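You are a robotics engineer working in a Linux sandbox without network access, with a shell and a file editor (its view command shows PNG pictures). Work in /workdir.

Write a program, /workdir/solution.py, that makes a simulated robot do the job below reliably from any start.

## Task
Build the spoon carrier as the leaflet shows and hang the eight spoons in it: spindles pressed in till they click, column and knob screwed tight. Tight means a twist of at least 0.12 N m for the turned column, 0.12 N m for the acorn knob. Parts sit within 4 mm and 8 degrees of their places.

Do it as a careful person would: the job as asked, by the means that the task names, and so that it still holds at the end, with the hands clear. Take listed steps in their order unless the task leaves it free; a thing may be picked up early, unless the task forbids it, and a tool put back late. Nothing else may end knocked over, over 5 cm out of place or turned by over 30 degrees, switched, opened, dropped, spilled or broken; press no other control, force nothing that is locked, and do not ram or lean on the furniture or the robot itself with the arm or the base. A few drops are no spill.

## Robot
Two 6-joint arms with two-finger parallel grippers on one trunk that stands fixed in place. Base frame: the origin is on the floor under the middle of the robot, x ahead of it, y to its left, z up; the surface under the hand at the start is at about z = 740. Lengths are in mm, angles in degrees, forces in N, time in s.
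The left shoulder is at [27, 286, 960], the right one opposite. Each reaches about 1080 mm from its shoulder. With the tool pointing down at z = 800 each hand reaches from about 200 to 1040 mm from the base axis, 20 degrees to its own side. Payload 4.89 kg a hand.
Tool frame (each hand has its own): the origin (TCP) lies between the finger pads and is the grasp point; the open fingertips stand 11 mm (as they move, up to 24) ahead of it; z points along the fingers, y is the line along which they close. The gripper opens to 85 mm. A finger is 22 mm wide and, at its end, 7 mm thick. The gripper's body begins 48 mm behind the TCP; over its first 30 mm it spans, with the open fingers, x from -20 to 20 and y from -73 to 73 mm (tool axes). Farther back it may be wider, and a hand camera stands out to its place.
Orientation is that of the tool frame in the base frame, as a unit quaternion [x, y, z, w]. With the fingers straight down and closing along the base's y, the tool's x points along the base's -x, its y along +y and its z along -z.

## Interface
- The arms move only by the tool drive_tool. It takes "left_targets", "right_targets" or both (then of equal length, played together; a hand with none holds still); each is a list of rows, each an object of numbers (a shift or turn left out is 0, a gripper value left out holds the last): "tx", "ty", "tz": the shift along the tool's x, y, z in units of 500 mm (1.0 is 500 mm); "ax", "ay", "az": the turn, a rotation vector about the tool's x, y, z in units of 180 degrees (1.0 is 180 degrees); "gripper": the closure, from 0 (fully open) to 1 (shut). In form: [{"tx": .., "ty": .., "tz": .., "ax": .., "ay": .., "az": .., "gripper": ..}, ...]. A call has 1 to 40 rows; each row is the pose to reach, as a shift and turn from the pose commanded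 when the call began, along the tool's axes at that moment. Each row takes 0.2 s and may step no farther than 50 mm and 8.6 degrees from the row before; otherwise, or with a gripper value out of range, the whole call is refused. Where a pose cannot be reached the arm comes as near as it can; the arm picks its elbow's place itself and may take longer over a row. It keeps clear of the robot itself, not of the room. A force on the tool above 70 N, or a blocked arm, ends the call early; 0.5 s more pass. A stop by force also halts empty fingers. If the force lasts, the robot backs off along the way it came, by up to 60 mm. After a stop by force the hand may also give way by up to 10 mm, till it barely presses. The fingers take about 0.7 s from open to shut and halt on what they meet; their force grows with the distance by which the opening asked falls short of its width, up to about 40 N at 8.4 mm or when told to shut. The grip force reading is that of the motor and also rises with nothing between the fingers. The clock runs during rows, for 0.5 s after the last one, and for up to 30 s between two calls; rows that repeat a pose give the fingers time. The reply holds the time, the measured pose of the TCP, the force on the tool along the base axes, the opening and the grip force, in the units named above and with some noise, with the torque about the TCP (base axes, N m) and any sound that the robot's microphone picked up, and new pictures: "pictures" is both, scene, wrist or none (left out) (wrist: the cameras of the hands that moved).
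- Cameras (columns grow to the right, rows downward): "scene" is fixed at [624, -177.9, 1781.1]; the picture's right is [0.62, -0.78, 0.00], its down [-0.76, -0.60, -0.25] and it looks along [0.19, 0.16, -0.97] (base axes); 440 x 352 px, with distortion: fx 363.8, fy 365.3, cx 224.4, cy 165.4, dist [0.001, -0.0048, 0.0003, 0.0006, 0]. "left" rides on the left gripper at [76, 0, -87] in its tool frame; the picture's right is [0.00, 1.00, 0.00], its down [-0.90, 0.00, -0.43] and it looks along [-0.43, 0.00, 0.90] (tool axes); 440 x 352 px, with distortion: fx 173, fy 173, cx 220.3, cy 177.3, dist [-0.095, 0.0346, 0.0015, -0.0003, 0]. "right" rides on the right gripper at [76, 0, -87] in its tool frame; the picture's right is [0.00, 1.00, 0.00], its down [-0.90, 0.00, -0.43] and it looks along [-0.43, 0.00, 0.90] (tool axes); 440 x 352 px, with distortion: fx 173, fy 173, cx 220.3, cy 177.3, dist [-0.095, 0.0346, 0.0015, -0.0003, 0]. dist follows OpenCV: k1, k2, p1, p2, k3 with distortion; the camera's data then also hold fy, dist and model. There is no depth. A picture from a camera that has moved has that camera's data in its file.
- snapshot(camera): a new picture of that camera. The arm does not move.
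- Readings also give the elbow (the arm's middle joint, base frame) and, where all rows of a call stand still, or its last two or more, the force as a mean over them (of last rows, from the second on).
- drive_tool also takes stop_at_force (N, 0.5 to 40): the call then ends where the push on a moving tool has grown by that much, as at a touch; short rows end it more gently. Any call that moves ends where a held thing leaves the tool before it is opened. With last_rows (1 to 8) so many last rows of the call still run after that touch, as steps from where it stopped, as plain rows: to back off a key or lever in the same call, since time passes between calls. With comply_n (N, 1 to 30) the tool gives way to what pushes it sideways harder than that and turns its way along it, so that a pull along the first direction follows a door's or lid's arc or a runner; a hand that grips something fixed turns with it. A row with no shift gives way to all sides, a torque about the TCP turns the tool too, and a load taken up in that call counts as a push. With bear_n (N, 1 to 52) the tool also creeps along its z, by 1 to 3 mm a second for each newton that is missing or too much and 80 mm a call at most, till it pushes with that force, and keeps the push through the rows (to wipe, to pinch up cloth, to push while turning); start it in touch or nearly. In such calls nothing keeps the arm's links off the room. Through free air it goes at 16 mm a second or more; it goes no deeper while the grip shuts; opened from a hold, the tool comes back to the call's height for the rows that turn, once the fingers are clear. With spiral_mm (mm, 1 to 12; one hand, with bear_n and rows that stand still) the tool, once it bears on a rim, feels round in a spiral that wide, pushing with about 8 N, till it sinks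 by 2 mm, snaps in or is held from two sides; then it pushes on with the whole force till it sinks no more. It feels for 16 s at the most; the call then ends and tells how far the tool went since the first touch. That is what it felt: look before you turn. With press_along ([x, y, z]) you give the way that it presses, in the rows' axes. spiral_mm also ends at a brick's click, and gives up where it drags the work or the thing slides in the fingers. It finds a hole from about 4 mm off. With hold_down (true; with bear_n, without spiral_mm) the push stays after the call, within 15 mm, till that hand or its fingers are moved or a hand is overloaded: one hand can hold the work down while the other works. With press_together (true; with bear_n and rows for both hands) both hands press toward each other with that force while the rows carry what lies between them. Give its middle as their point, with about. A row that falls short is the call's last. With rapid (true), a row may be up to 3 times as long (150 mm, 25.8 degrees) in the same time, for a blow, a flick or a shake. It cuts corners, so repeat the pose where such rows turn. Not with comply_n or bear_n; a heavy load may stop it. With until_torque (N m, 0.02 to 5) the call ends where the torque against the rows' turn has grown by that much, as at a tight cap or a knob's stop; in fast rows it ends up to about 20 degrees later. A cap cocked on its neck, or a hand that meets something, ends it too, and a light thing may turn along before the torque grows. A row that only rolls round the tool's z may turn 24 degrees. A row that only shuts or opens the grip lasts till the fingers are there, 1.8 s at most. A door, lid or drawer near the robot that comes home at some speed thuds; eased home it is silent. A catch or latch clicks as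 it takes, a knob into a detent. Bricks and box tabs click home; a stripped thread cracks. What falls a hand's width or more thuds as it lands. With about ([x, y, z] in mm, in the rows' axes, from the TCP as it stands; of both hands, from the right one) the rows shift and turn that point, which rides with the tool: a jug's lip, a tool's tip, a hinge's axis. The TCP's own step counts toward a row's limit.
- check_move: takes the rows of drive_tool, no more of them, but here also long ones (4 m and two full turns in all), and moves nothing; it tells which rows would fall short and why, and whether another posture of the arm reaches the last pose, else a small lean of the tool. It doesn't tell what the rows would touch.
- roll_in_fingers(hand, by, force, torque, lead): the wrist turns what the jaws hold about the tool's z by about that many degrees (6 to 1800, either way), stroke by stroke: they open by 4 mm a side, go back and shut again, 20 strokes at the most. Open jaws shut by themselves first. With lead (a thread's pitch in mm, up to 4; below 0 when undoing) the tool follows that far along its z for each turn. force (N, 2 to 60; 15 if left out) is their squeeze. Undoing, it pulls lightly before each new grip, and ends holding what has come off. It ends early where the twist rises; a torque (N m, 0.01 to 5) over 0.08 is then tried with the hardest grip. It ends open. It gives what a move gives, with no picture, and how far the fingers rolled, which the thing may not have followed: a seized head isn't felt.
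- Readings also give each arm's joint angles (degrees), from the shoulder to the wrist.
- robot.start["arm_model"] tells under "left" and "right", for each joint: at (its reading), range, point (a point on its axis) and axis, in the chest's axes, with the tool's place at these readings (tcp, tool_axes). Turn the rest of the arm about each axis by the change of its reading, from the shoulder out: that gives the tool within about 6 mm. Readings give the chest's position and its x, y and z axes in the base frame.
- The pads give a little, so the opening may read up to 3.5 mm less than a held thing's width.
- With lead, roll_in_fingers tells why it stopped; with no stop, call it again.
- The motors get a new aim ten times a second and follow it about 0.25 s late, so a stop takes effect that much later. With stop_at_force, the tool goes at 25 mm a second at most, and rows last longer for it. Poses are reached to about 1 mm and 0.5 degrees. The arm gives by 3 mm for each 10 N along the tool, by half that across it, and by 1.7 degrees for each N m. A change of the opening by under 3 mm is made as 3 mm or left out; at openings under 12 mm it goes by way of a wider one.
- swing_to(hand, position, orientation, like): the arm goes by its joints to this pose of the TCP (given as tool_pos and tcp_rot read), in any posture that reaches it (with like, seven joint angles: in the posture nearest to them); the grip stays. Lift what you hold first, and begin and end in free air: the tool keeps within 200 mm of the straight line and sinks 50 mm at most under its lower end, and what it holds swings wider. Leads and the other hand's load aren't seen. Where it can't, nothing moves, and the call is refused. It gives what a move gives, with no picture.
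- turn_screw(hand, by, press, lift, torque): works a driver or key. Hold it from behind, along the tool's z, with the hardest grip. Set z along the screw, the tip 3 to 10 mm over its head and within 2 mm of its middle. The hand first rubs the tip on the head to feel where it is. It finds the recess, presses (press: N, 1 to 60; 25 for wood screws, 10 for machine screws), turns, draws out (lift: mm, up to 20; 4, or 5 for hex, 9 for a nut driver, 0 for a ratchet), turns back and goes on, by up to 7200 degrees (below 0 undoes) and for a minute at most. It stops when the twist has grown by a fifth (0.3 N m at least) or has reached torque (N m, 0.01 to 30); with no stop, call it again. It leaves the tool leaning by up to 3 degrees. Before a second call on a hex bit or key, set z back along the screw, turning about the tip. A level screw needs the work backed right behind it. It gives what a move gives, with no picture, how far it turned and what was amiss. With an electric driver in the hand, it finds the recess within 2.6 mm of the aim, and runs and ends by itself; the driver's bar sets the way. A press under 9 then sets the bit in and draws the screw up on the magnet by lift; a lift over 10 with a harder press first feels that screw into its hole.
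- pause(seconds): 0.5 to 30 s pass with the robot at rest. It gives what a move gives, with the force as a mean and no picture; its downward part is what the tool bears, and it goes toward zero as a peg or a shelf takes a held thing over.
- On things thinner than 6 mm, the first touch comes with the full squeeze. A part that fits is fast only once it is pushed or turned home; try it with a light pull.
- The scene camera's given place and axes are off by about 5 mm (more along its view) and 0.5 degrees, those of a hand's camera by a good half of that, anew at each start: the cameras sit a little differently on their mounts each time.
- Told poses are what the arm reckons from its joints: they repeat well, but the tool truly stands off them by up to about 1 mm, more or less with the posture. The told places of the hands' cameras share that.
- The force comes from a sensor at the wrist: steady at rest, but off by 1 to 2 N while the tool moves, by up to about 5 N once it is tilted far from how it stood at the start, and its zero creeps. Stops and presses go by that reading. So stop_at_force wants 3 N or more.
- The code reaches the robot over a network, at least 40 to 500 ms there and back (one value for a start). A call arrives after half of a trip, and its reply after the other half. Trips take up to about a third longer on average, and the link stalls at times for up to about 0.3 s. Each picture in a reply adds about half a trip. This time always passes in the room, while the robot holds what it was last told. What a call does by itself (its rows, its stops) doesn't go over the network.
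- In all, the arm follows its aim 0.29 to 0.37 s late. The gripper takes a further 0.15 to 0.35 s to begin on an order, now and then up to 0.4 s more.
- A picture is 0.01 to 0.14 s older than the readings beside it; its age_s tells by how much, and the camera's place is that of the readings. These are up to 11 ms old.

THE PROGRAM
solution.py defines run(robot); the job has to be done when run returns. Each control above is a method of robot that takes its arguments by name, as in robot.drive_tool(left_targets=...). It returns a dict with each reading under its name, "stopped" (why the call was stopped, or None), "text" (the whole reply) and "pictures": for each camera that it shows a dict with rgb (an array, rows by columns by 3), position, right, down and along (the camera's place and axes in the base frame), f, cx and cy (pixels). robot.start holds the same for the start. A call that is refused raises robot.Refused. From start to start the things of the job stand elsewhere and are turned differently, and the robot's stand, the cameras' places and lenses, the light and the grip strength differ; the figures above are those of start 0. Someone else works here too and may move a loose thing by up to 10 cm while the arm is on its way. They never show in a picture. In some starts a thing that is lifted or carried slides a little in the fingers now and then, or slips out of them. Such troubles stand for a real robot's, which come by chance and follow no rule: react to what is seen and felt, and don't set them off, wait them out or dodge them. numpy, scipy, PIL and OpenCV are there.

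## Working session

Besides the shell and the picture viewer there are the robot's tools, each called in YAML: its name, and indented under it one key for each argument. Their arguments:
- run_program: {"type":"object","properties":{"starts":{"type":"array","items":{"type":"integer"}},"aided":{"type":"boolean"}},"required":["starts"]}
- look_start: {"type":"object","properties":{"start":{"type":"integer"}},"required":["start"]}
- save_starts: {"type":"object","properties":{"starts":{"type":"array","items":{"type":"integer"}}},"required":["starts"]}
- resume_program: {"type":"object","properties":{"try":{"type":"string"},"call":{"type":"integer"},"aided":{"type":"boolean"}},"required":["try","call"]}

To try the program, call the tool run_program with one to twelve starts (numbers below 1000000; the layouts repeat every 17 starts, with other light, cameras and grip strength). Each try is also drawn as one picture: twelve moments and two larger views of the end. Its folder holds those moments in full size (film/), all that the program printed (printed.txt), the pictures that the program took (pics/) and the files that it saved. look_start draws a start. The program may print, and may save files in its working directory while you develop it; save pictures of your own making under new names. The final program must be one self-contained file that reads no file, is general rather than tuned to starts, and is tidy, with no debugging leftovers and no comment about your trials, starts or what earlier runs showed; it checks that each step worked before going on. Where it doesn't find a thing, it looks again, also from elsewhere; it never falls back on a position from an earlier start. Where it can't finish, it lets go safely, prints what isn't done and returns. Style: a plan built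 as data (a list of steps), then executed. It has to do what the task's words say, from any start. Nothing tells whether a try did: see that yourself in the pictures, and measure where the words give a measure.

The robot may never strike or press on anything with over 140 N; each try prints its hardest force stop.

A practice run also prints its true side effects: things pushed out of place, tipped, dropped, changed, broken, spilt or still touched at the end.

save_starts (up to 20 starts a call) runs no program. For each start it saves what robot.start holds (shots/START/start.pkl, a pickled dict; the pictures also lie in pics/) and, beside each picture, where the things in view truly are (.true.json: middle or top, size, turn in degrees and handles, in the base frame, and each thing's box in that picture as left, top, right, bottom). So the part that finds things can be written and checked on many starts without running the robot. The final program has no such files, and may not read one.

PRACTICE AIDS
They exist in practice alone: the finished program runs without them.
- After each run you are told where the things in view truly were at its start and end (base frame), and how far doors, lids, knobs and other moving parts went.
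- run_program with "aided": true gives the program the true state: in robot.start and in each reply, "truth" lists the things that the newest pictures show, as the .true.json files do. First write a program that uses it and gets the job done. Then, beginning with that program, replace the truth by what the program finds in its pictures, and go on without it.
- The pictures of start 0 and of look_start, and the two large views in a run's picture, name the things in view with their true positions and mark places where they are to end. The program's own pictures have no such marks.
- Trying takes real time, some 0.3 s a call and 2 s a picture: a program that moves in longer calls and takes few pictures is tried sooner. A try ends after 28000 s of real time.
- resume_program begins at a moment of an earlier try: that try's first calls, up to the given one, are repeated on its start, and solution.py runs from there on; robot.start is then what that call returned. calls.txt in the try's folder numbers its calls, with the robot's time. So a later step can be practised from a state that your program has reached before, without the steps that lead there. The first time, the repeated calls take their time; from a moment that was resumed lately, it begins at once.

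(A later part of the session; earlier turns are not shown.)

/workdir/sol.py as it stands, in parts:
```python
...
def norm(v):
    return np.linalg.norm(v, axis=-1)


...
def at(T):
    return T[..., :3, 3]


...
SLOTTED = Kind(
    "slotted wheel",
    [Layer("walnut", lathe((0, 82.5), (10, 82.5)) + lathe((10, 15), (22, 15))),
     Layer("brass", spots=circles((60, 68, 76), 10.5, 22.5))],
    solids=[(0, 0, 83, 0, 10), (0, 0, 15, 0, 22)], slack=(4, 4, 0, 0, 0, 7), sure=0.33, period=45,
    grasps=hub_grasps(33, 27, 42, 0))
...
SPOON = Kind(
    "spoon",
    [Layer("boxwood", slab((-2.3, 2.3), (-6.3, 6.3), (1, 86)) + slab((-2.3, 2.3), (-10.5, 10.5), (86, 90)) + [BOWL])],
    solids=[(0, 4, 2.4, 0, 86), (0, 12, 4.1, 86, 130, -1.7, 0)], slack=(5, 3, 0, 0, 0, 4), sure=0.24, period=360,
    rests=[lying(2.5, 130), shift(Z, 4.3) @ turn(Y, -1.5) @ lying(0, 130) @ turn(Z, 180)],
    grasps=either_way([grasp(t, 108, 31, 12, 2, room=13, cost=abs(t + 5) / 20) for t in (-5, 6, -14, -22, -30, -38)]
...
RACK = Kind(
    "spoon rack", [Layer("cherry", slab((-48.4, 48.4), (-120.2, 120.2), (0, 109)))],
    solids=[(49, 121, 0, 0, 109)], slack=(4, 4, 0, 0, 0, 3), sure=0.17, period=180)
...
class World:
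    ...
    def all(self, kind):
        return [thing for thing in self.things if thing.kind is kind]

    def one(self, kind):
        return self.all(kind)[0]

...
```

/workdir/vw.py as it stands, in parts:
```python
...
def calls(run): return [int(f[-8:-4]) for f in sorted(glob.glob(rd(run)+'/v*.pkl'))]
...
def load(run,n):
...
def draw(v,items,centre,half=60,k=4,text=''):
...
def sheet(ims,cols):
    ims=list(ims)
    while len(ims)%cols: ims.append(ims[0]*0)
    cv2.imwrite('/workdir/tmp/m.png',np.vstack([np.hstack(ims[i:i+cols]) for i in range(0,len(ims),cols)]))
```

```bash
cd /workdir; cat src/f_plan.py; cat vw.py; ls runs/049_start151 | head -30; ls runs/049_start151/film
```

```text
# ---------------------------------------------------------------- planning

BACK_OFF = 45.0
REGRASP = 3.0


class World:
    """What is known of the table: its things, its front edge and where the carrier is to stand."""

    def __init__(self):
        self.things, self.front, self.site = [], None, None

    def all(self, kind):
        return [thing for thing in self.things if thing.kind is kind]

    def one(self, kind):
        return self.all(kind)[0]

    def mounted(self, kind):
        return [thing for thing in self.all(kind) if thing.holder is self.one(ASSEMBLY[kind][0])]

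    def carrier(self):
        """The part by which the carrier is best seen from above."""
        return self.one(SLOTTED if self.mounted(SLOTTED) else FOOT)

    def update(self, thing, T):
        """Takes over a measured pose; the foot follows the wheel that stands over it."""
        if thing.holder is not None:
            thing.holder.put(pose((at(T) - at(thing.pose)) * (1, 1, 0)) @ thing.holder.pose)
        if upright(T) and upright(thing.pose):
            period = thing.kind.period or 1
            T = T @ turn(Z, period * round(bearing((inverse(T) @ thing.pose)[:3, 0]) / period))
        thing.put(T, thing.holder, thing.lost)

    def seats(self, table, kind):
        """The empty seats for a kind of part, out of ASSEMBLY or SUPPLY."""
        holder, places, *lengths = table[kind]
        taken = [at(part.local) for part in self.all(kind) if part.holder is self.one(holder)]
        return [Seat(self.one(holder), local, *lengths) for local in places
                if all(norm(place - at(local)) > 12 for place in taken)]

    def without(self, *things):
        return [thing for thing in self.things if thing not in things]

    def inland(self, points):
        """How far each point lies behind the table's front edge."""
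        return (points - at(self.front)) @ self.front[:3, 0]

    def room(self, tools, links, gap, but=(), load=None, far=30.0):
        """For each tool pose: the room between arm and things, and that over the table."""
        spheres = hand_spheres(gap)
        if load is not None:
            points = apply(load.local, load.kind.points)
            spheres, but = np.r_[spheres, np.c_[points, np.full(len(points), 2)]], (*but, load)
        centres = np.concatenate([apply(tools, spheres[:, :3]), links], -2)
        radii = np.r_[spheres[:, 3], np.full(links.shape[-2], LINK_RADIUS)]
        room = distance(self.without(*but), centres, radii + far) - radii
        return room.min(-1), (centres[..., 2] - radii).min(-1) - TABLE

    def price(self, hand, tools, gap, but=(), load=None, wanted=10.0):
        """The cost of each series of tool poses; endless where one is out of reach or touches something."""
        stand = posture(hand, tools)
        cost = np.full(len(tools), np.inf)
        able = stand.possible.all(1) & (np.ptp(stand.roll, axis=1) < 90)
        if able.any():
            room, height = (a.min(1) for a in self.room(tools[able], stand.links[able], gap, but, load, wanted))
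            ease = stand.strain[able].max(1) + np.abs(stand.roll[able, 0]) / 300
            cost[able] = np.where((room > 0.8) & (height > 0.3), ease + 5 * (1 - room / wanted) ** 2, np.inf)
        return cost

    def route(self, hand, start, goal, gap, load=None):
        """Rows of tool poses that lead from start to goal through free air, with a load kept over the table."""
        ends = np.array([start, goal])
        stand = posture(hand, ends)
        if not stand.possible[1]:
            raise Trouble("a pose is out of reach")
        at_ends = np.minimum(*self.room(ends, stand.links, gap, load=load))
        for margin, count, inland in ((24, 0, 70), (24, 160, 70), (14, 240, 40), (6, 500, 15), (4, 700, -200)):
            ways = [detour(hand, start, goal) for _ in range(count)] or [ends]
            for way in sorted(ways, key=lambda way: travelled(way).sum()):
                if not posture(hand, way[1:]).possible.all():
                    continue
                if load is not None and self.inland(at(way)).min() < min(*self.inland(at(ends)), inland):
                    continue
                legs = [between(hand, a, b, 7, 2.4) for a, b in zip(way, way[1:])]
                poses = np.concatenate([[start], *legs])
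                gone = np.r_[0, travelled(poses).cumsum()]
                stand = posture(hand, poses)
                if not stand.possible[gone > 20].all() or np.abs(np.diff(stand.roll)).max() > 30:
                    continue
                room = np.minimum(*self.room(poses, stand.links, gap, load=load))
                need = np.minimum(at_ends[0] + 0.15 * gone, at_ends[1] + 0.15 * (gone[-1] - gone))
                if (room > np.minimum(need - 1.5, margin)).all():
                    return thin(poses, room, np.cumsum([len(leg) for leg in legs]))
        raise Trouble("no free way was found")


def travelled(poses):
    """The length of each step between poses, a degree counting as 2 mm."""
    steps = inverse(poses[:-1]) @ poses[1:]
    return np.hypot(norm(at(steps)), 2 * norm(rotation_vector(steps)))


def detour(hand, start, goal):
    """A random way over one or two waypoints that lie higher or nearer to the robot."""
    shares = RANDOM.uniform(0, 1, 1) if RANDOM.random() < 0.3 else (RANDOM.uniform(-0.3, 0.4, 2) + (0, 0.9)).clip(0, 1)
    turned = np.sort(np.where(RANDOM.random(len(shares)) < 0.6, shares, RANDOM.random(len(shares))))
    points, top = between(hand, start, goal, shares=turned), RANDOM.uniform(800, 1130)
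    for point, share in zip(points, shares):
        place = at(start) + share * (at(goal) - at(start))
        home = unit((shoulder(hand) - place) * (1, 1, 0))
        pull, stray, lean = RANDOM.random(3) < (0.4, 0.3, 0.3)
        place += pull * RANDOM.uniform(0, 160) * home + stray * RANDOM.normal(0, 70, 3)
        place[2] = max(place[2], top + RANDOM.normal(0, 20))
        point[:] = pose(place, (turn(np.cross(Z, home), lean * RANDOM.uniform(0, 30)) @ point)[:3, :3])
    return np.array([start, *points, goal])


def thin(poses, room, stops):
    """Picks rows out of a fine path: shorter ones where there is little room, and a rest at each corner."""
    steps = inverse(poses[:-1]) @ poses[1:]
    shares = np.maximum(norm(at(steps)) / 43, norm(rotation_vector(steps)) / 7.6) / np.clip(room[1:] / 28, 0.35, 1)
    rows, filled = [], 0
    for i, share in enumerate(shares):
        if filled + share > 1 and filled:
            rows, filled = rows + [poses[i]], 0
        filled += share
        if i + 1 in stops:
            rows, filled = rows + [poses[i + 1]] * 2, 0
    return np.array(rows)


@dataclass
class Move:
    """One part brought to one seat: take and give are its turns about its own axis at the two ends."""
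    hand: str
    part: Thing
    grasp: Grasp
    take: np.ndarray
    seat: Seat
    give: np.ndarray


def seat_of(part):
    """The place that a part is in now, as a seat."""
    in_hole = part.kind in SUPPLY and abs(part.pose[2, 2]) > 0.5
    return Seat(part.holder, part.local, *SUPPLY[part.kind][2:] if in_hole else ())


def handling(world, kind, seats, but, grasps=None, hands=HANDS):
    """Costs and best turns, by hand, grasp and seat, of taking a part from a seat or setting it there."""
    grasps = grasps or kind.grasps
    parts = (np.array([seat.pose for seat in seats])[:, None] @ kind.turns).reshape(-1, 1, 4, 4)
    rises = np.repeat([seat.rise for seat in seats], len(kind.turns))
    exacting = np.repeat([seat.in_carrier for seat in seats], len(kind.turns))
    costs = np.full((len(hands), len(grasps), len(parts)), np.inf)
    for (i, hand), (j, hold) in itertools.product(enumerate(hands), enumerate(grasps)):
        tools = parts @ hold.pose
        able = np.flatnonzero((slant(-tools[:, 0, :3, 2]) < 95) & (np.abs(tools[:, 0, 2, 1]) < 0.6)
                              & (hold.firm | ~exacting))
        for gap in (hold.opening, hold.width):
            if len(able):
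                poses = (tools[able] @ shift(Z, np.linspace(0, -BACK_OFF, 4)) if gap == hold.opening
                         else shift(Z, np.outer(rises[able], (0, 0.3, 0.65, 1))) @ tools[able])
                cost = world.price(hand, poses, gap, but)
                costs[i, j, able] = cost if gap == hold.opening else np.maximum(cost, costs[i, j, able])
                able = able[np.isfinite(cost)]
        costs[i, j] += hold.cost / 2
    costs = costs.reshape(len(hands), len(grasps), len(seats), len(kind.turns))
    return costs.min(-1), costs.argmin(-1)


def free_spots(world, part, rest, count=30):
    """Seats on the bare table, near the carrier, for a part that rests in a given way."""
    x, y, yaw = grid(np.arange(670, 900, 25), np.arange(-500, 501, 25), [0] if upright(rest) else EIGHTHS)
    places = pose(np.stack([x, y, np.full(len(x), TABLE)], -1)) @ turn(Z, yaw) @ rest
    points = apply(places, part.kind.points)
    room = distance(world.without(part), points, 80).min(1)
    room = np.minimum(room, norm((points - world.site)[..., :2]).min(1) - 105)
    inland = world.inland(points).min(1)
    free = (room > 22) & (inland > 40)
    cost = (50 - room).clip(0) / 10 + (160 - inland).clip(0) / 50 + norm(at(places) - world.site) / 150
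    cost += RANDOM.uniform(0, 2, len(cost))
    return [Seat(None, places[i]) for i in np.argsort(cost) if free[i]][:count]


def resting_places(world, part):
    """Seats where a part can wait: empty ones in the holder that it came in, and spots of the table."""
    seats = world.seats(SUPPLY, part.kind) if part.kind in SUPPLY else []
    if part.kind is SPOON:
        sink = 40 * (part.pose[2, 0] > 0.5)  # One that lies on its face is held by the handle and goes in half way.
        seats = [Seat(seat.holder, shift(Z, sink) @ seat.local @ turn(Z, angle), seat.rise - sink, seat.depth - sink,
                      seat.play, sink) for seat in seats for angle in (0, 180)]
    return seats + [seat for rest in part.kind.rests for seat in free_spots(world, part, rest)]


def plan_move(world, parts, seats, hand_in_use):
    """The next move that brings one of the parts to one of the seats, by way of resting places if need be."""
    kind, hands = parts[0].kind, list(HANDS)
    if not seats:
        raise Trouble(f"there is no free place for the {kind.name}")
    takes, take_turns = (np.concatenate(a, -1) for a in zip(*[handling(world, kind, [seat_of(p)], [p]) for p in parts]))
    takes += np.not_equal(hands, hand_in_use)[:, None, None]
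    gives, give_turns = handling(world, kind, seats, parts if len(parts) == 1 else ())
    costs = takes[..., None] + gives[..., None, :]
    pairs = costs.min((0, 1))

    def remoteness(pair):
        hand = hands[costs[:, :, pair[0], pair[1]].min(1).argmin()]
        return norm(at(seats[pair[1]].pose) - shoulder(hand))

    matched = [pair for pair in zip(*linear_sum_assignment(pairs.clip(0, 30) ** 2)) if pairs[pair] < np.inf]
    p, s = max(matched, key=remoteness) if matched else (takes.min((0, 1)).argmin(), 0)
    direct = costs[..., p, s]
    rests = resting_places(world, parts[p]) if direct.min() > 12 else []
    if rests:
        waits, wait_turns = handling(world, kind, rests, [parts[p]])
        finish = gives.min(-1, keepdims=True)
        for _ in range(3):
            onward = (waits + finish).min((0, 1)) + REGRASP
            finish = np.minimum(finish, (waits + onward).min(-1, keepdims=True))
        indirect = takes[..., p, None] + waits + onward
        if indirect.min() < direct.min():
            h, g, r = np.unravel_index(indirect.argmin(), indirect.shape)
            return Move(hands[h], parts[p], kind.grasps[g], kind.turns[take_turns[h, g, p]],
                        rests[r], kind.turns[wait_turns[h, g, r]])
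    if not matched:
        return None
    h, g = np.unravel_index(direct.argmin(), direct.shape)
    return Move(hands[h], parts[p], kind.grasps[g], kind.turns[take_turns[h, g, p]],
                seats[s], kind.turns[give_turns[h, g, s]])


def plan_turn(world, parts, seats, hand_in_use):
    """An angle by which to turn the carrier so that a hand gets one of the parts to one of its seats."""
    foot = world.one(FOOT)
    before = foot.local
    for angle in (-90, 90, -135):
        try:
            foot.local = before @ turn(Z, angle)
            if plan_move(world, parts, seats, hand_in_use):
                return angle
        finally:
            foot.local = before


def plan_drag(world, part):
    """A hand, its pose with the shut fingertips on a lying part, and a pull that brings the part into the open."""
    others, points = world.without(part), apply(part.pose, part.kind.points)
    aside, length = grid(np.arange(0, 360, 22.5), (40, 80, 140))
    pulls = length[:, None] * turn(Z, bearing(part.pose[:3, 2]) + aside)[:, :3, 0]
    swept = points + pulls[:, None, None] * np.linspace(0, 1, 11)[:, None, None]
    caught = (distance(others, swept + 2 * Z, 1) == 0).mean(-1)
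    ends = swept[:, -1]
    openness = np.min([distance(others, ends + height * Z, 110).mean(1) for height in (50, 105)], 0)
    takes = handling(world, part.kind, [Seat(None, T) for T in pose(pulls) @ part.pose], [part])[0].min((0, 1))
    merit = openness / 12 - takes.clip(0, 20) / 2 - (length + ends[..., 0].max(1).clip(900)) / 50
    rolls_away = np.abs(np.sin(np.radians(aside))) * (not part.kind.period)
    merit += RANDOM.uniform(0, 1, len(pulls)) - 8 * rolls_away
    merit -= 30 * (caught.max(1) - caught[:, 0]) + (60 - world.inland(ends).min(1)).clip(0) / 3
    share, around, lean, roll = grid((0.15, 0.5, 0.8), np.arange(0, 360, 22.5), (0, 22, 42, 58), (0, 90, 180, 270))
    spots = apply(part.pose, np.outer(share * part.kind.length, Z))
    spots[:, 2] = [points[norm((points - spot)[:, :2]) < 14, 2].max(initial=spot[2]) for spot in spots]
    edge = np.outer(np.where(roll % 180, 7, 11) * (lean > 0), X) + fingertip(0) * Z
    tools = pose(spots) @ turn(Z, around) @ turn(Y, lean) @ DOWN @ pose(edge * (1, 1, -1)) @ turn(Z, roll)
    options = []
    for hand in HANDS:
        cost = world.price(hand, tools[:, None] @ shift(Z, np.linspace(0, -BACK_OFF, 4)), 0, [part])
        cost += lean / 30 + np.abs(share - 0.5) * 2
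        for i in np.argsort(cost)[:min(40, np.isfinite(cost).sum())]:
            ways = pose(pulls[:, None] * np.linspace(0.2, 1, 5)[:, None]) @ tools[i]
            total = cost[i] + world.price(hand, ways, 0, [part]) / 2 - merit
            options.append((total.min(), hand, tools[i], pulls[total.argmin()]))
    if not any(np.isfinite(option[0]) for option in options):
        raise Trouble(f"no hand gets at the {part.kind.name}")
    return min(options, key=lambda option: option[0])[1:]


def in_the_way(world, places):
    """For each loose part: whether it lies too near to a carrier at each of the places."""
    needed = {COLUMN: 80, SLOTTED: 72, SMALL: 78, KNOB: 112}
    outlines = {part: apply(part.pose, part.kind.points) for part in world.things if part.kind in needed}
    return {part: norm((points - places[..., None, :])[..., :2]).min(-1) < needed[part.kind]
            for part, points in outlines.items()}


def choose_site(world):
    """A place for the carrier that both hands reach, clear of the holders and of as many parts as can be."""
    foot = world.one(FOOT)
    places = np.r_[[at(foot.pose)], corners(np.arange(660, 830, 8), np.arange(-240, 241, 8), [TABLE])]
    reach = np.max([norm((places - shoulder(hand))[:, :2]) for hand in HANDS], 0)
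    cost = ((reach - 770).clip(0) / 32) ** 2 + 1.0 * (np.arange(len(places)) > 0)
    cost += ((88 - world.inland(places)).clip(0) / 8) ** 2
    for kind, wanted in ((RACK, 165), (BLOCK, 150), (LEAFLET, 220)):
        cost += ((wanted - distance(world.all(kind), places + 5 * Z, wanted)) / 25) ** 2
    return places[(cost + 1.5 * sum(in_the_way(world, places).values())).argmin()]


def viewpoint(world, hand, now, thing, earlier=(), load=None):
    """A tool pose from which the hand's camera sees a thing well, and from another side than before."""
    target = thing.middle
    near = 150 + 0.55 * min(thing.kind.size, 130)
    around, lean, heading, far = grid(EIGHTHS, (6, 18, 30, 42), EIGHTHS, (near, near + 45, near + 100))
    rays = pose(target) @ turn(Z, around) @ turn(Y, lean) @ turn(Z, heading - around) @ DOWN @ shift(Z, -far)
    tools = rays @ turn(Y, 9) @ pose(-CAMERA)
    gaps = (85, 45, 0) if load is None else (30,)
    cost = np.max([world.price(hand, tools[:, None], gap, load=load, wanted=28) for gap in gaps], 0)
    cost += lean / 20 + (far - near) / 60
    sight = target + (at(rays) - target)[:, None] * np.linspace(0.05, 0.7, 14)[:, None]
    others = [other for other in world.without(load) if other.root is not thing.root]
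    cost += 5 * (1 - distance(others, sight, 25).min(1) / 25)
    for view in earlier:
        cost += 0.2 * (30 - np.degrees(np.arccos((rays[:, :3, 2] @ unit(target - view.eye)).clip(-1, 1)))).clip(0)
    cost += norm(at(tools) - at(now)) / 400 + norm(rotation_vector(inverse(now) @ tools)) / 100
    if not np.isfinite(cost.min()):
        raise Trouble(f"the {hand} hand can't get a look at the {thing.kind.name}")
    return tools[cost.argmin()]
import sol,pickle,glob,sys,os
from sol import *
np.set_printoptions(precision=1,suppress=True,linewidth=170)
KINDS={k.name:k for k in (LEAFLET,RACK,BLOCK,SLOTTED,SMALL,FOOT,COLUMN,KNOB,SPINDLE,SPOON)}
TRUE_NAME = {"foot": "round foot", "column": "turned column", "knob": "acorn knob", "slotted wheel": "slotted wheel","small wheel": "small wheel", "spindle": "turned spindle", "spoon": "boxwood spoon"}
class A:
    def __init__(s,name,T,gap,world): s.name,s.pose,s.gap,s.world=name,T,gap,world
    @property
    def held(s): return next((t for t in s.world.things if t.holder is s),None)
def rd(run): return glob.glob(f'/workdir/runs/*{run}')[-1] if not os.path.isdir(run) else run
def calls(run): return [int(f[-8:-4]) for f in sorted(glob.glob(rd(run)+'/v*.pkl'))]
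import functools
@functools.cache
def level(r,hand):
    ds=[pickle.load(open(f'{r}/v{n:04d}.pkl','rb')) for n in calls(r)[:8]]
    c=[View(dict(d['pic'],rgb=cv2.imdecode(d['png'],1)),d['tool'],d['gap'],d['trim'],np.full(3,130.)).colours for d in ds if d['hand']==hand]
    return table_colour(np.concatenate(c)).mean() if c else 130.
def load(run,n):
    d=pickle.load(open(f'{rd(run)}/v{n:04d}.pkl','rb'));pic=dict(d['pic'],rgb=cv2.imdecode(d['png'],1))
    col=d['colour']
    if col is None: col=np.full(3,130.)
    elif col.mean()<3: col=col*level(rd(run),d['hand'])
    v=View(pic,d['tool'],d['gap'],d['trim'],col);v.hand=d['hand'];w=World();w.front,w.site=d['world']['front'],d['world']['site']
    arm=A(d['hand'],d['tool'],d['gap'],w)
    w.things=[Thing(KINDS[t[0]],t[1],None,t[3]) for t in d['world']['things']]
    for th,t in zip(w.things,d['world']['things']): th.holder=None if t[2] is None else arm if isinstance(t[2],str) else w.things[t[2]]
    tr=d['truth'];v.truth=(tr['things'] if isinstance(tr,dict) else tr) or []
    return v,w,arm
def draw(v,items,centre,half=60,k=4,text=''):
    im=cv2.resize(v.picture['rgb'][...,::-1],None,fx=k,fy=k,interpolation=cv2.INTER_CUBIC)
    for (layers,T),col in zip(items,[(255,255,0),(255,0,255),(0,255,0),(0,0,255)]*9):
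        for L in layers:
            if L.pieces: P,o,n=v.outline([apply(T,p) for p in L.pieces]);uv=v.project(P)+o
            else: uv=v.project(apply(T,L.spots))
            for u in ((uv+.5)*k-.5).round().astype(int): cv2.circle(im,tuple(map(int,u)),1,col,-1)
    c=(v.project(np.array(centre,float))*k).astype(int).clip(0,(440*k,352*k))
    im=np.pad(im,((half*k,)*2,(half*k,)*2,(0,0)))[c[1]:c[1]+2*half*k,c[0]:c[0]+2*half*k].copy()
    cv2.putText(im,str(text),(3,14),0,.5,(255,255,255));return im
def sheet(ims,cols):
    ims=list(ims)
    while len(ims)%cols: ims.append(ims[0]*0)
    cv2.imwrite('/workdir/tmp/m.png',np.vstack([np.hstack(ims[i:i+cols]) for i in range(0,len(ims),cols)]))
calls.txt
film
film.png
log.txt
pics
printed.txt
s00.pkl
s01.pkl
s02.pkl
s03.pkl
s04.pkl
s05.pkl
s06.pkl
s07.pkl
s08.pkl
s09.pkl
s10.pkl
s11.pkl
s12.pkl
s13.pkl
s14.pkl
s15.pkl
s16.pkl
solution.py
v0003.pkl
v0005.pkl
v0007.pkl
v0010.pkl
v0013.pkl
v0015.pkl
00_0s.png
01_60s.png
02_101s.png
03_175s.png
04_248s.png
05_452s.png
06_640s.png
07_908s.png
08_1195s.png
09_1471s.png
10_1718s.png
11_1936s.png
```

```bash
cd /workdir; export OMP_NUM_THREADS=1; cat > tmp/q.py <<'E'
from vw import *
cs=[c for c in calls('049_start151') if 350<c<440];print(cs)
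ims=[]
for n in cs:
    v,w,arm=load('049_start151',n)
    if arm.held is None: continue
    sp=arm.held
    tr=[t for t in v.truth if 'spoon' in t.get('name','') and 'rack' not in t['name']]
    best=min(tr,key=lambda t:norm(np.array(t['middle'])-sp.middle))
    print(n,sp.middle,best, 'tip',at(sp.pose))
    wh=[t for t in v.truth if 'slotted' in t['name']]
    if len(ims)<6: ims.append(draw(v,[(sp.kind.layers,sp.pose),(SLOTTED.layers,w.one(SLOTTED).pose)],at(sp.pose),70,4,n))
print(wh, w.one(SLOTTED).pose)
sheet(ims,3)
E
PYTHONPATH=. python tmp/q.py | cut -c1-330
```

```text
Traceback (most recent call last):
  File "/workdir/tmp/q.py", line 1, in <module>
    from vw import *
  File "/workdir/vw.py", line 1, in <module>
    import sol,pickle,glob,sys,os
  File "/workdir/sol.py", line 11, in <module>
    import cv2
ModuleNotFoundError: No module named 'cv2'
```

View /workdir/tmp/m.png

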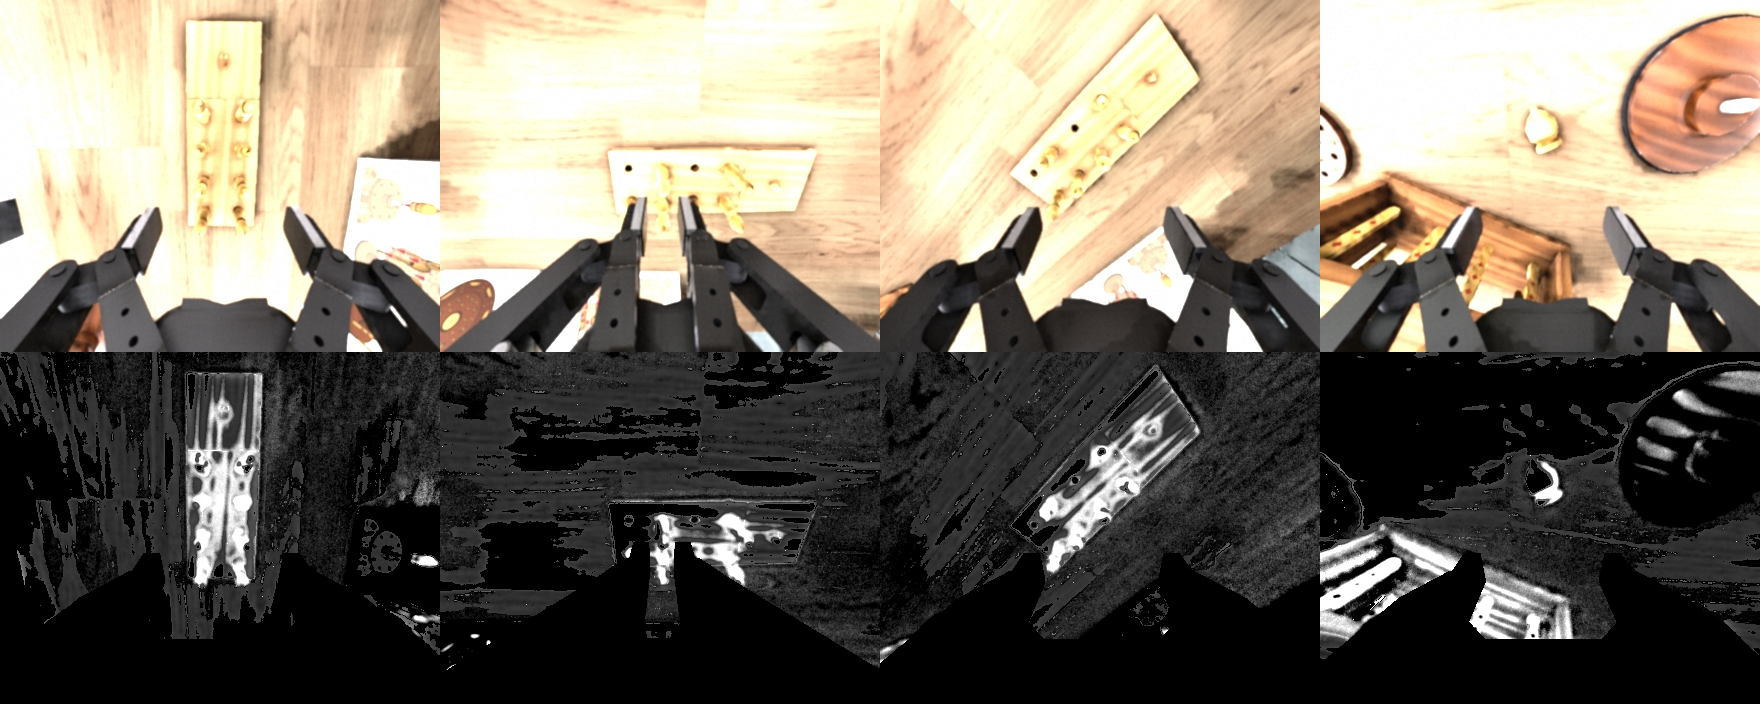

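```bash
cd /workdir; export OMP_NUM_THREADS=1; echo $PYTHONPATH; PYTHONPATH=.:$PYTHONPATH python tmp/q.py | cut -c1-330
```

```text
[352, 354, 361, 367, 373, 379, 388, 395, 401, 407, 413, 419, 425, 432]Traceback (most recent call last):
  File "/workdir/tmp/q.py", line 9, in <module>
    best=min(tr,key=lambda t:norm(np.array(t['middle'])-sp.middle))
  File "/workdir/tmp/q.py", line 9, in <lambda>
    best=min(tr,key=lambda t:norm(np.array(t['middle'])-sp.middle))
                                           ~^^^^^^^^^^
KeyError: 'middle'
```

View /workdir/tmp/m.png

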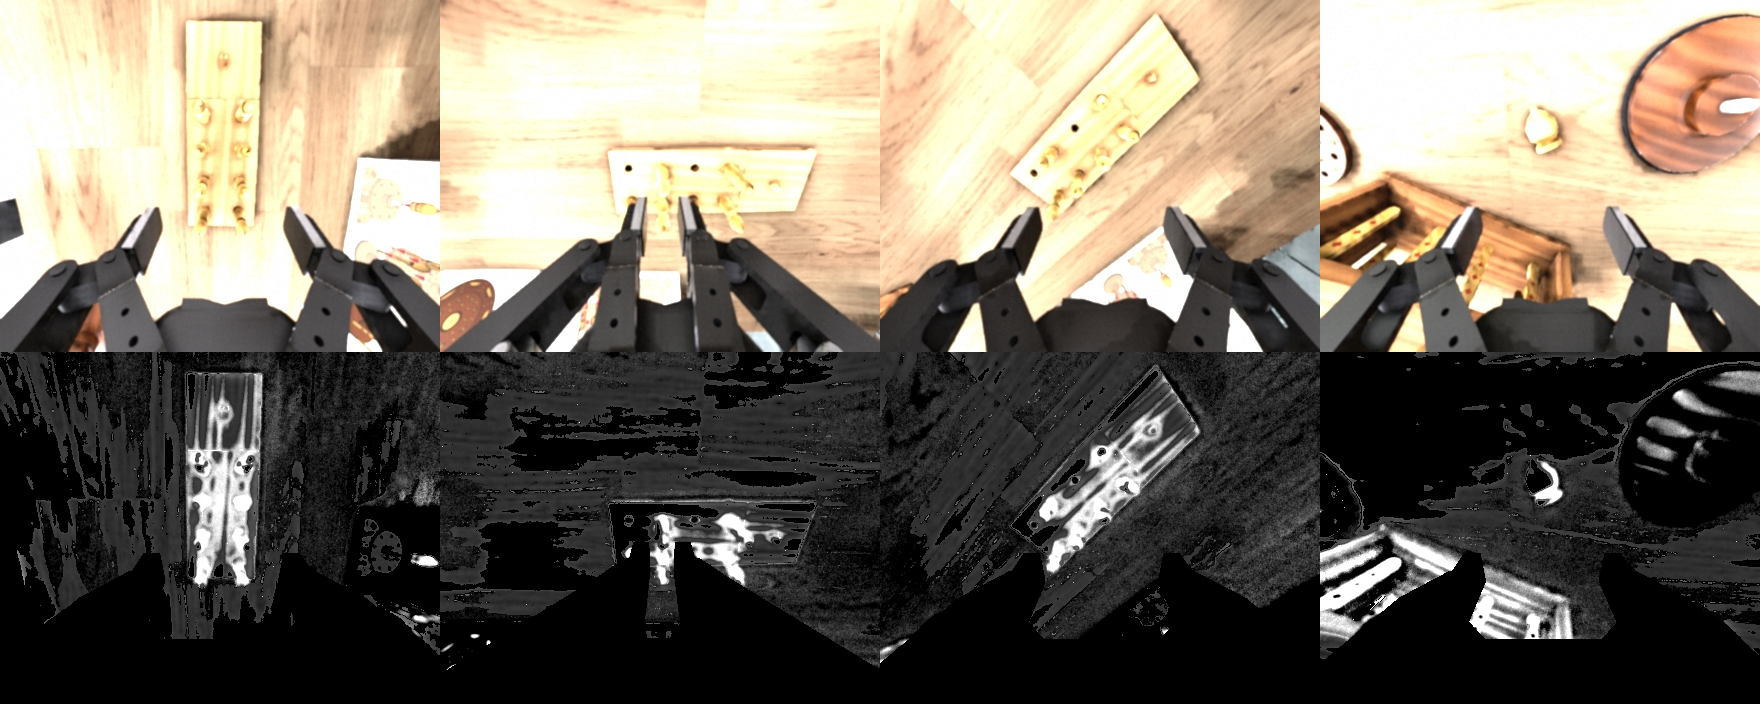

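```bash
cd /workdir; export OMP_NUM_THREADS=1; cat > tmp/q.py <<'E'
from vw import *
cs=[c for c in calls('049_start151') if 345<c<365];print(cs)
print([c for c in calls('049_start151') if 335<c<365])
ims=[]
v,w,arm=load('049_start151',354)
rack=w.one(RACK)
for t in v.truth: print(t)
for n in [c for c in calls('049_start151') if 345<c<362]:
    v,w2,arm=load('049_start151',n)
    ims.append(draw(v,[(RACK.layers,rack.pose)]+[(SPOON.layers,s.pose) for s in w.all(SPOON)][:0],rack.middle,140,2,n))
    m=(np.clip(v.maps['cherry'],0,1)*255).astype(np.uint8);v.picture=dict(v.picture,rgb=np.dstack([m]*3))
    ims.append(draw(v,[(RACK.layers,rack.pose)],rack.middle,140,2,n))
sheet(ims,4)
E
python tmp/q.py | cut -c1-330; cat src/e_fit.py
```

```text
[350, 352, 354, 361]
[337, 350, 352, 354, 361]
{'name': 'round foot', 'centre': [690.0, -18.0, 766.0], 'size': [124.0, 124.0, 52.0], 'yaw': -12.0, 'tilt': 0, 'foot_top_z': [740.0, 792.0]}
{'name': 'slotted wheel', 'centre': [690.0, -18.0, 865.0], 'size': [165.0, 165.0, 22.0], 'yaw': -139.0, 'tilt': 0, 'foot_top_z': [854.0, 876.0]}
{'name': 'small wheel', 'centre': [690.0, -17.0, 927.0], 'size': [104.0, 104.0, 22.0], 'yaw': -93.0, 'tilt': 0, 'foot_top_z': [916.0, 938.0]}
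{'name': 'boxwood spoon', 'centre': [880.0, -47.0, 829.0], 'size': [31.0, 8.0, 130.0], 'yaw': -107.0, 'tilt': 0, 'foot_top_z': [764.0, 894.0]}
{'name': 'boxwood spoon', 'centre': [864.0, -101.0, 829.0], 'size': [31.0, 8.0, 130.0], 'yaw': -107.0, 'tilt': 0, 'foot_top_z': [764.0, 894.0]}
{'name': 'boxwood spoon', 'centre': [848.0, -154.0, 829.0], 'size': [31.0, 8.0, 130.0], 'yaw': -107.0, 'tilt': 0, 'foot_top_z': [764.0, 894.0]}
{'name': 'boxwood spoon', 'centre': [831.0, -208.0, 829.0], 'size': [31.0, 8.0, 130.0], 'yaw': -107.0, 'tilt': 0, 'foot_top_z': [764.0, 894.0]}
{'name': 'boxwood spoon', 'centre': [934.0, -63.0, 829.0], 'size': [31.0, 8.0, 130.0], 'yaw': -107.0, 'tilt': 0, 'foot_top_z': [764.0, 894.0]}
{'name': 'boxwood spoon', 'centre': [917.0, -117.0, 829.0], 'size': [31.0, 8.0, 130.0], 'yaw': -107.0, 'tilt': 0, 'foot_top_z': [764.0, 894.0]}
{'name': 'boxwood spoon', 'centre': [901.0, -171.0, 829.0], 'size': [31.0, 8.0, 130.0], 'yaw': -107.0, 'tilt': 0, 'foot_top_z': [764.0, 894.0]}
{'name': 'boxwood spoon', 'centre': [885.0, -224.0, 829.0], 'size': [31.0, 8.0, 130.0], 'yaw': -107.0, 'tilt': 0, 'foot_top_z': [764.0, 894.0]}
{'name': 'turned column', 'centre': [690.0, -18.0, 865.0], 'size': [30.0, 30.0, 177.0], 'yaw': 165.0, 'tilt': 0, 'foot_top_z': [776.0, 953.0]}
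{'name': 'acorn knob', 'centre': [690.0, -18.0, 958.0], 'size': [27.0, 27.0, 38.0], 'yaw': 34.0, 'tilt': 0, 'foot_top_z': [939.0, 977.0]}
{'name': 'turned spindle', 'centre': [703.0, -56.0, 890.0], 'size': [14.0, 14.0, 69.0], 'yaw': 114.0, 'tilt': 0, 'foot_top_z': [855.0, 924.0]}
{'name': 'turned spindle', 'centre': [651.0, -31.0, 890.0], 'size': [14.0, 14.0, 69.0], 'yaw': -153.0, 'tilt': 0, 'foot_top_z': [855.0, 924.0]}
{'name': 'turned spindle', 'centre': [653.0, 1.0, 890.0], 'size': [14.0, 14.0, 69.0], 'yaw': -49.0, 'tilt': 0, 'foot_top_z': [855.0, 924.0]}


# ---------------------------------------------------------------- finding and measuring

def in_sight(view, points, others):
    """Which of the points none of the other things hides."""
    rays = points[:, None] + unit(view.eye - points)[:, None] * np.arange(4, 130, 5)[:, None]
    return distance(others, rays, 1).min(1) > 0


def fit(layers, start, views, spread, about, others=()):
    """Moves a model till its outlines and studs lie on the pictures; returns its pose and a score.

    spread holds the uncertainty of the three shifts and three turns in the frame about.
    """
    spread = np.array(spread, float)
    free = spread > 0
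    mean, cover = np.zeros(free.sum()), np.eye(free.sum())

    def poses(guesses):
        full = np.zeros((len(guesses), 6))
        full[:, free] = guesses * spread[free]
        return about @ pose(full[:, :3]) @ spin(full[:, 3:]) @ inverse(about) @ start

    for sigma, reach in ((2.2, 2.4), (1.2, 1.5), (0.7, 1.1)):
        now, probes = poses(mean[None])[0], []
        for view, layer in itertools.product(views, layers):
            if layer.pieces:
                points, offsets, normals = view.outline(moved(layer.pieces, now))
            else:
                points, offsets, normals = apply(now, layer.spots), np.zeros((len(layer.spots), 2)), None
            if not len(points):
                continue
            seen = (lookup(view.open, (view.project(points) + offsets)[None])[0] > 0.9) & in_sight(view, points, others)
            if seen.sum() >= 4:
                probes.append((view, blur(view.maps[layer.material], sigma if layer.pieces else sigma - 0.6),
                               apply(inverse(now), points[seen]), offsets[seen],
                               None if normals is None else normals[seen] * reach, layer.weight * seen.mean()))
        if not probes:
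            return start, 0.0
        evidence = sum(probe[-1] for probe in probes)

        def score(guesses):
            total, candidates = 0, poses(guesses)
            for view, image, points, offsets, across, weight in probes:
                uv = view.project(apply(candidates, points)) + offsets
                value = lookup(image, uv) if across is None else lookup(image, uv - across) - lookup(image, uv + across)
                total = total + weight * value.mean(1)
            return total / evidence

        for _ in range(6):
            guesses = RANDOM.multivariate_normal(mean, cover, 50 * len(mean))
            best = guesses[np.argsort(0.004 * dot(guesses, guesses) - score(guesses))[:6 * len(mean)]]
            cover = 0.3 * cover + 0.7 * (best - mean).T @ (best - mean) / len(best)
            mean = best.mean(0)
        cover = 2 * cover + 0.002 * np.eye(len(mean))
    return poses(mean[None])[0], float(score(mean[None])[0]) * min(1, evidence / (0.4 * min(len(views), 4)))


def upright(T):
    return slant(T[..., :3, 2]) < 45


def fit_level(kind, start, views, others):
    """Fits a thing that rests on a level surface."""
    level = pose(at(start @ kind.middle)) @ turn(Z, bearing(start[:3, 1]) - 90)
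    return fit(kind.layers, start, views, kind.slack, level, others)


def fit_freely(kind, start, views, others):
    """Fits a thing that may lie or lean in any way."""
    spread = (3, 3, 7, 5, 5, 20 * bool(kind.period)) if kind.slender else (8, 8, 12, 8, 8, 7 * bool(kind.period))
    return fit(kind.layers, start, views, spread, start @ kind.middle, others)


def level_map(views, material, raster):
    """How much each point of a raster looks like a material, over all views that show it."""
    total = weight = 0
    for view in views:
        uv = view.project(raster)
        share = lookup(view.open, uv) * unit(view.eye - raster)[..., 2] ** 6
        total, weight = total + share * lookup(view.maps[material], uv), weight + share
    return (total / (weight + 0.02)).astype(np.float32)


def template(pieces, half, cell, rim):
    """Weights that compare a body, seen from above, with a rim around it."""
    inside = np.zeros((2 * half + 1,) * 2, np.uint8)
    for piece in pieces:
        hull = cv2.convexHull(((piece[:, 1::-1] / cell + half) * 16).round().astype(np.int32))
        cv2.fillConvexPoly(inside, hull, 1, shift=4)
    depth, away = (cv2.distanceTransform(mask, cv2.DIST_L2, 3) * cell for mask in (inside, 1 - inside))
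    band, border = (depth > 0) & (depth < 4 * rim), (away > 0) & (away < rim)
    return (band / band.sum() - border / border.sum()).astype(np.float32)


def search(kind, views, others, area, rests, family=()):
    """The likeliest pose of a thing that rests within an area of the table, and its score."""
    cell, rim = (2.0, 7) if kind.material == "boxwood" else (3.0, 9)
    distinct = ({"walnut", "boxwood"}, {"walnut", "pine"})
    alike = [thing for thing in others if {kind.material, thing.kind.material} not in distinct]
    bare = [view.without(alike) for view in views]
    guesses = []
    for rest in rests:
        pieces = moved(kind.layers[0].pieces, rest)
        half = int((norm(np.concatenate(pieces)[:, :2]).max() + rim) / cell) + 2
        level = 0 if kind is LEAFLET else pieces[0][:, 2].max() if upright(rest) else at(rest)[2]
        raster = plane(np.add(area, np.multiply([-1, 1, -1, 1], half * cell)), TABLE + level, cell)
        image = level_map(bare, kind.material, raster)
        period = kind.period if upright(rest) else 360
        yaws = np.zeros(1) if period < 90 else np.arange(-period / 2, period / 2, max(3, 200 / half))
        scores = np.array([cv2.matchTemplate(image, template(moved(pieces, turn(Z, yaw)), half, cell, rim),
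                                             cv2.TM_CCORR) for yaw in yaws])
        nudges = turn(Z, [-15, 0, 15]) if period == 45 else shift(X, [-20, 0, 20]) if kind is COLUMN else [pose()]
        for _ in range(4):
            k, i, j = np.unravel_index(scores.argmax(), scores.shape)
            place = pose(raster[i + half, j + half] - level * Z) @ turn(Z, yaws[k])
            guesses += [(scores[k, i, j], place @ nudge @ rest) for nudge in nudges]
            similar = np.abs(wrap(yaws - yaws[k], max(period, 90))) < 40
            scores[similar, max(i - 10, 0):i + 11, max(j - 10, 0):j + 11] = -1
    best = max(score for score, _ in guesses)
    fits = [fit_level(kind, T, views, [*others, *family]) + (score,)
            for score, T in guesses if score >= min(best, 0.6 * best)]
    return max(fits, key=lambda f: f[1] + f[2] / 2)[:2]


def rods(kind, views, area):
    """Guesses for a slender thing in any pose: straight runs in space that show its material in all views."""
    cell = 3.0 if area[3] - area[2] < 400 else 5.0
    space = np.array([plane(area, TABLE + height, cell) for height in np.arange(3, 210, cell)])
    total, weight = 0, 0.7
    for view in views:
        width = int(45 * view.picture["f"] / (view.eye[2] - TABLE)) | 1
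        narrow = cv2.morphologyEx(blur(view.maps[kind.material].clip(0), 1), cv2.MORPH_TOPHAT, np.ones((width, width)))
        uv = view.project(space)
        total, weight = total + lookup(narrow * view.open, uv), weight + lookup(view.open, uv)
    volume = total / weight
    middles = space.reshape(-1, 3)[np.argsort(volume, None)[-2400::4]]
    heading, lean = grid(np.arange(0, 360, 7.5), np.arange(0, 91, 10))
    frames = turn(Z, heading) @ turn(Y, lean)
    along = np.linspace(-0.45, 0.45, 9)[:, None] * kind.length * frames[:, None, :3, 2]
    cells = ((middles[:, None, None] + along - space[0, 0, 0]) / cell)[..., [2, 0, 1]]
    scores = map_coordinates(volume, np.moveaxis(cells, -1, 0), order=0).mean(-1)
    guesses = []
    for _ in range(3):
        i, k = np.unravel_index(scores.argmax(), scores.shape)
        rolls = (0, 60, 120) if kind.period else (0,)
        guesses += [pose(middles[i]) @ frames[k] @ turn(Y, end) @ turn(Z, roll) @ inverse(kind.middle)
                    for end in (0, 180) for roll in rolls]
        scores[norm(middles - middles[i]) < kind.length / 6] = -1
    return guesses


def filled(kind, T, views, others):
    """The share of a thing's axis that shows its material."""
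    axis = apply(T, np.outer(np.linspace(0.06, 0.88, 12) * kind.length, Z))
    shown = seen = 0
    for view in views:
        uv = view.project(axis)[None]
        visible = in_sight(view, axis, others) * lookup(view.open, uv)[0]
        shown += visible @ (lookup(blur(view.maps[kind.material], 0.8), uv)[0] / 0.2).clip(0, 1)
        seen += visible.sum()
    return shown / max(seen, 12)


def front_edge(views, things):
    """A frame on the table's front edge, its x pointing onto the table."""
    cell = 4.0
    raster = plane((500, 760, -500, 500), TABLE, cell)
    step = np.diff(blur(level_map([view.without(things) for view in views], "table", raster), 1.5), axis=0)
    xs, slopes = grid(np.arange(540, 720, 2.0), np.linspace(-0.2, 0.2, 41))
    rows = (xs[:, None] + slopes[:, None] * raster[0, :, 1] - raster[0, 0, 0]) / cell - 0.5
    best = lookup(step, np.stack(np.broadcast_arrays(np.arange(step.shape[1]), rows), -1)).sum(1).argmax()
    return pose((xs[best], 0, TABLE)) @ turn(Z, -np.degrees(np.arctan(slopes[best])))
```

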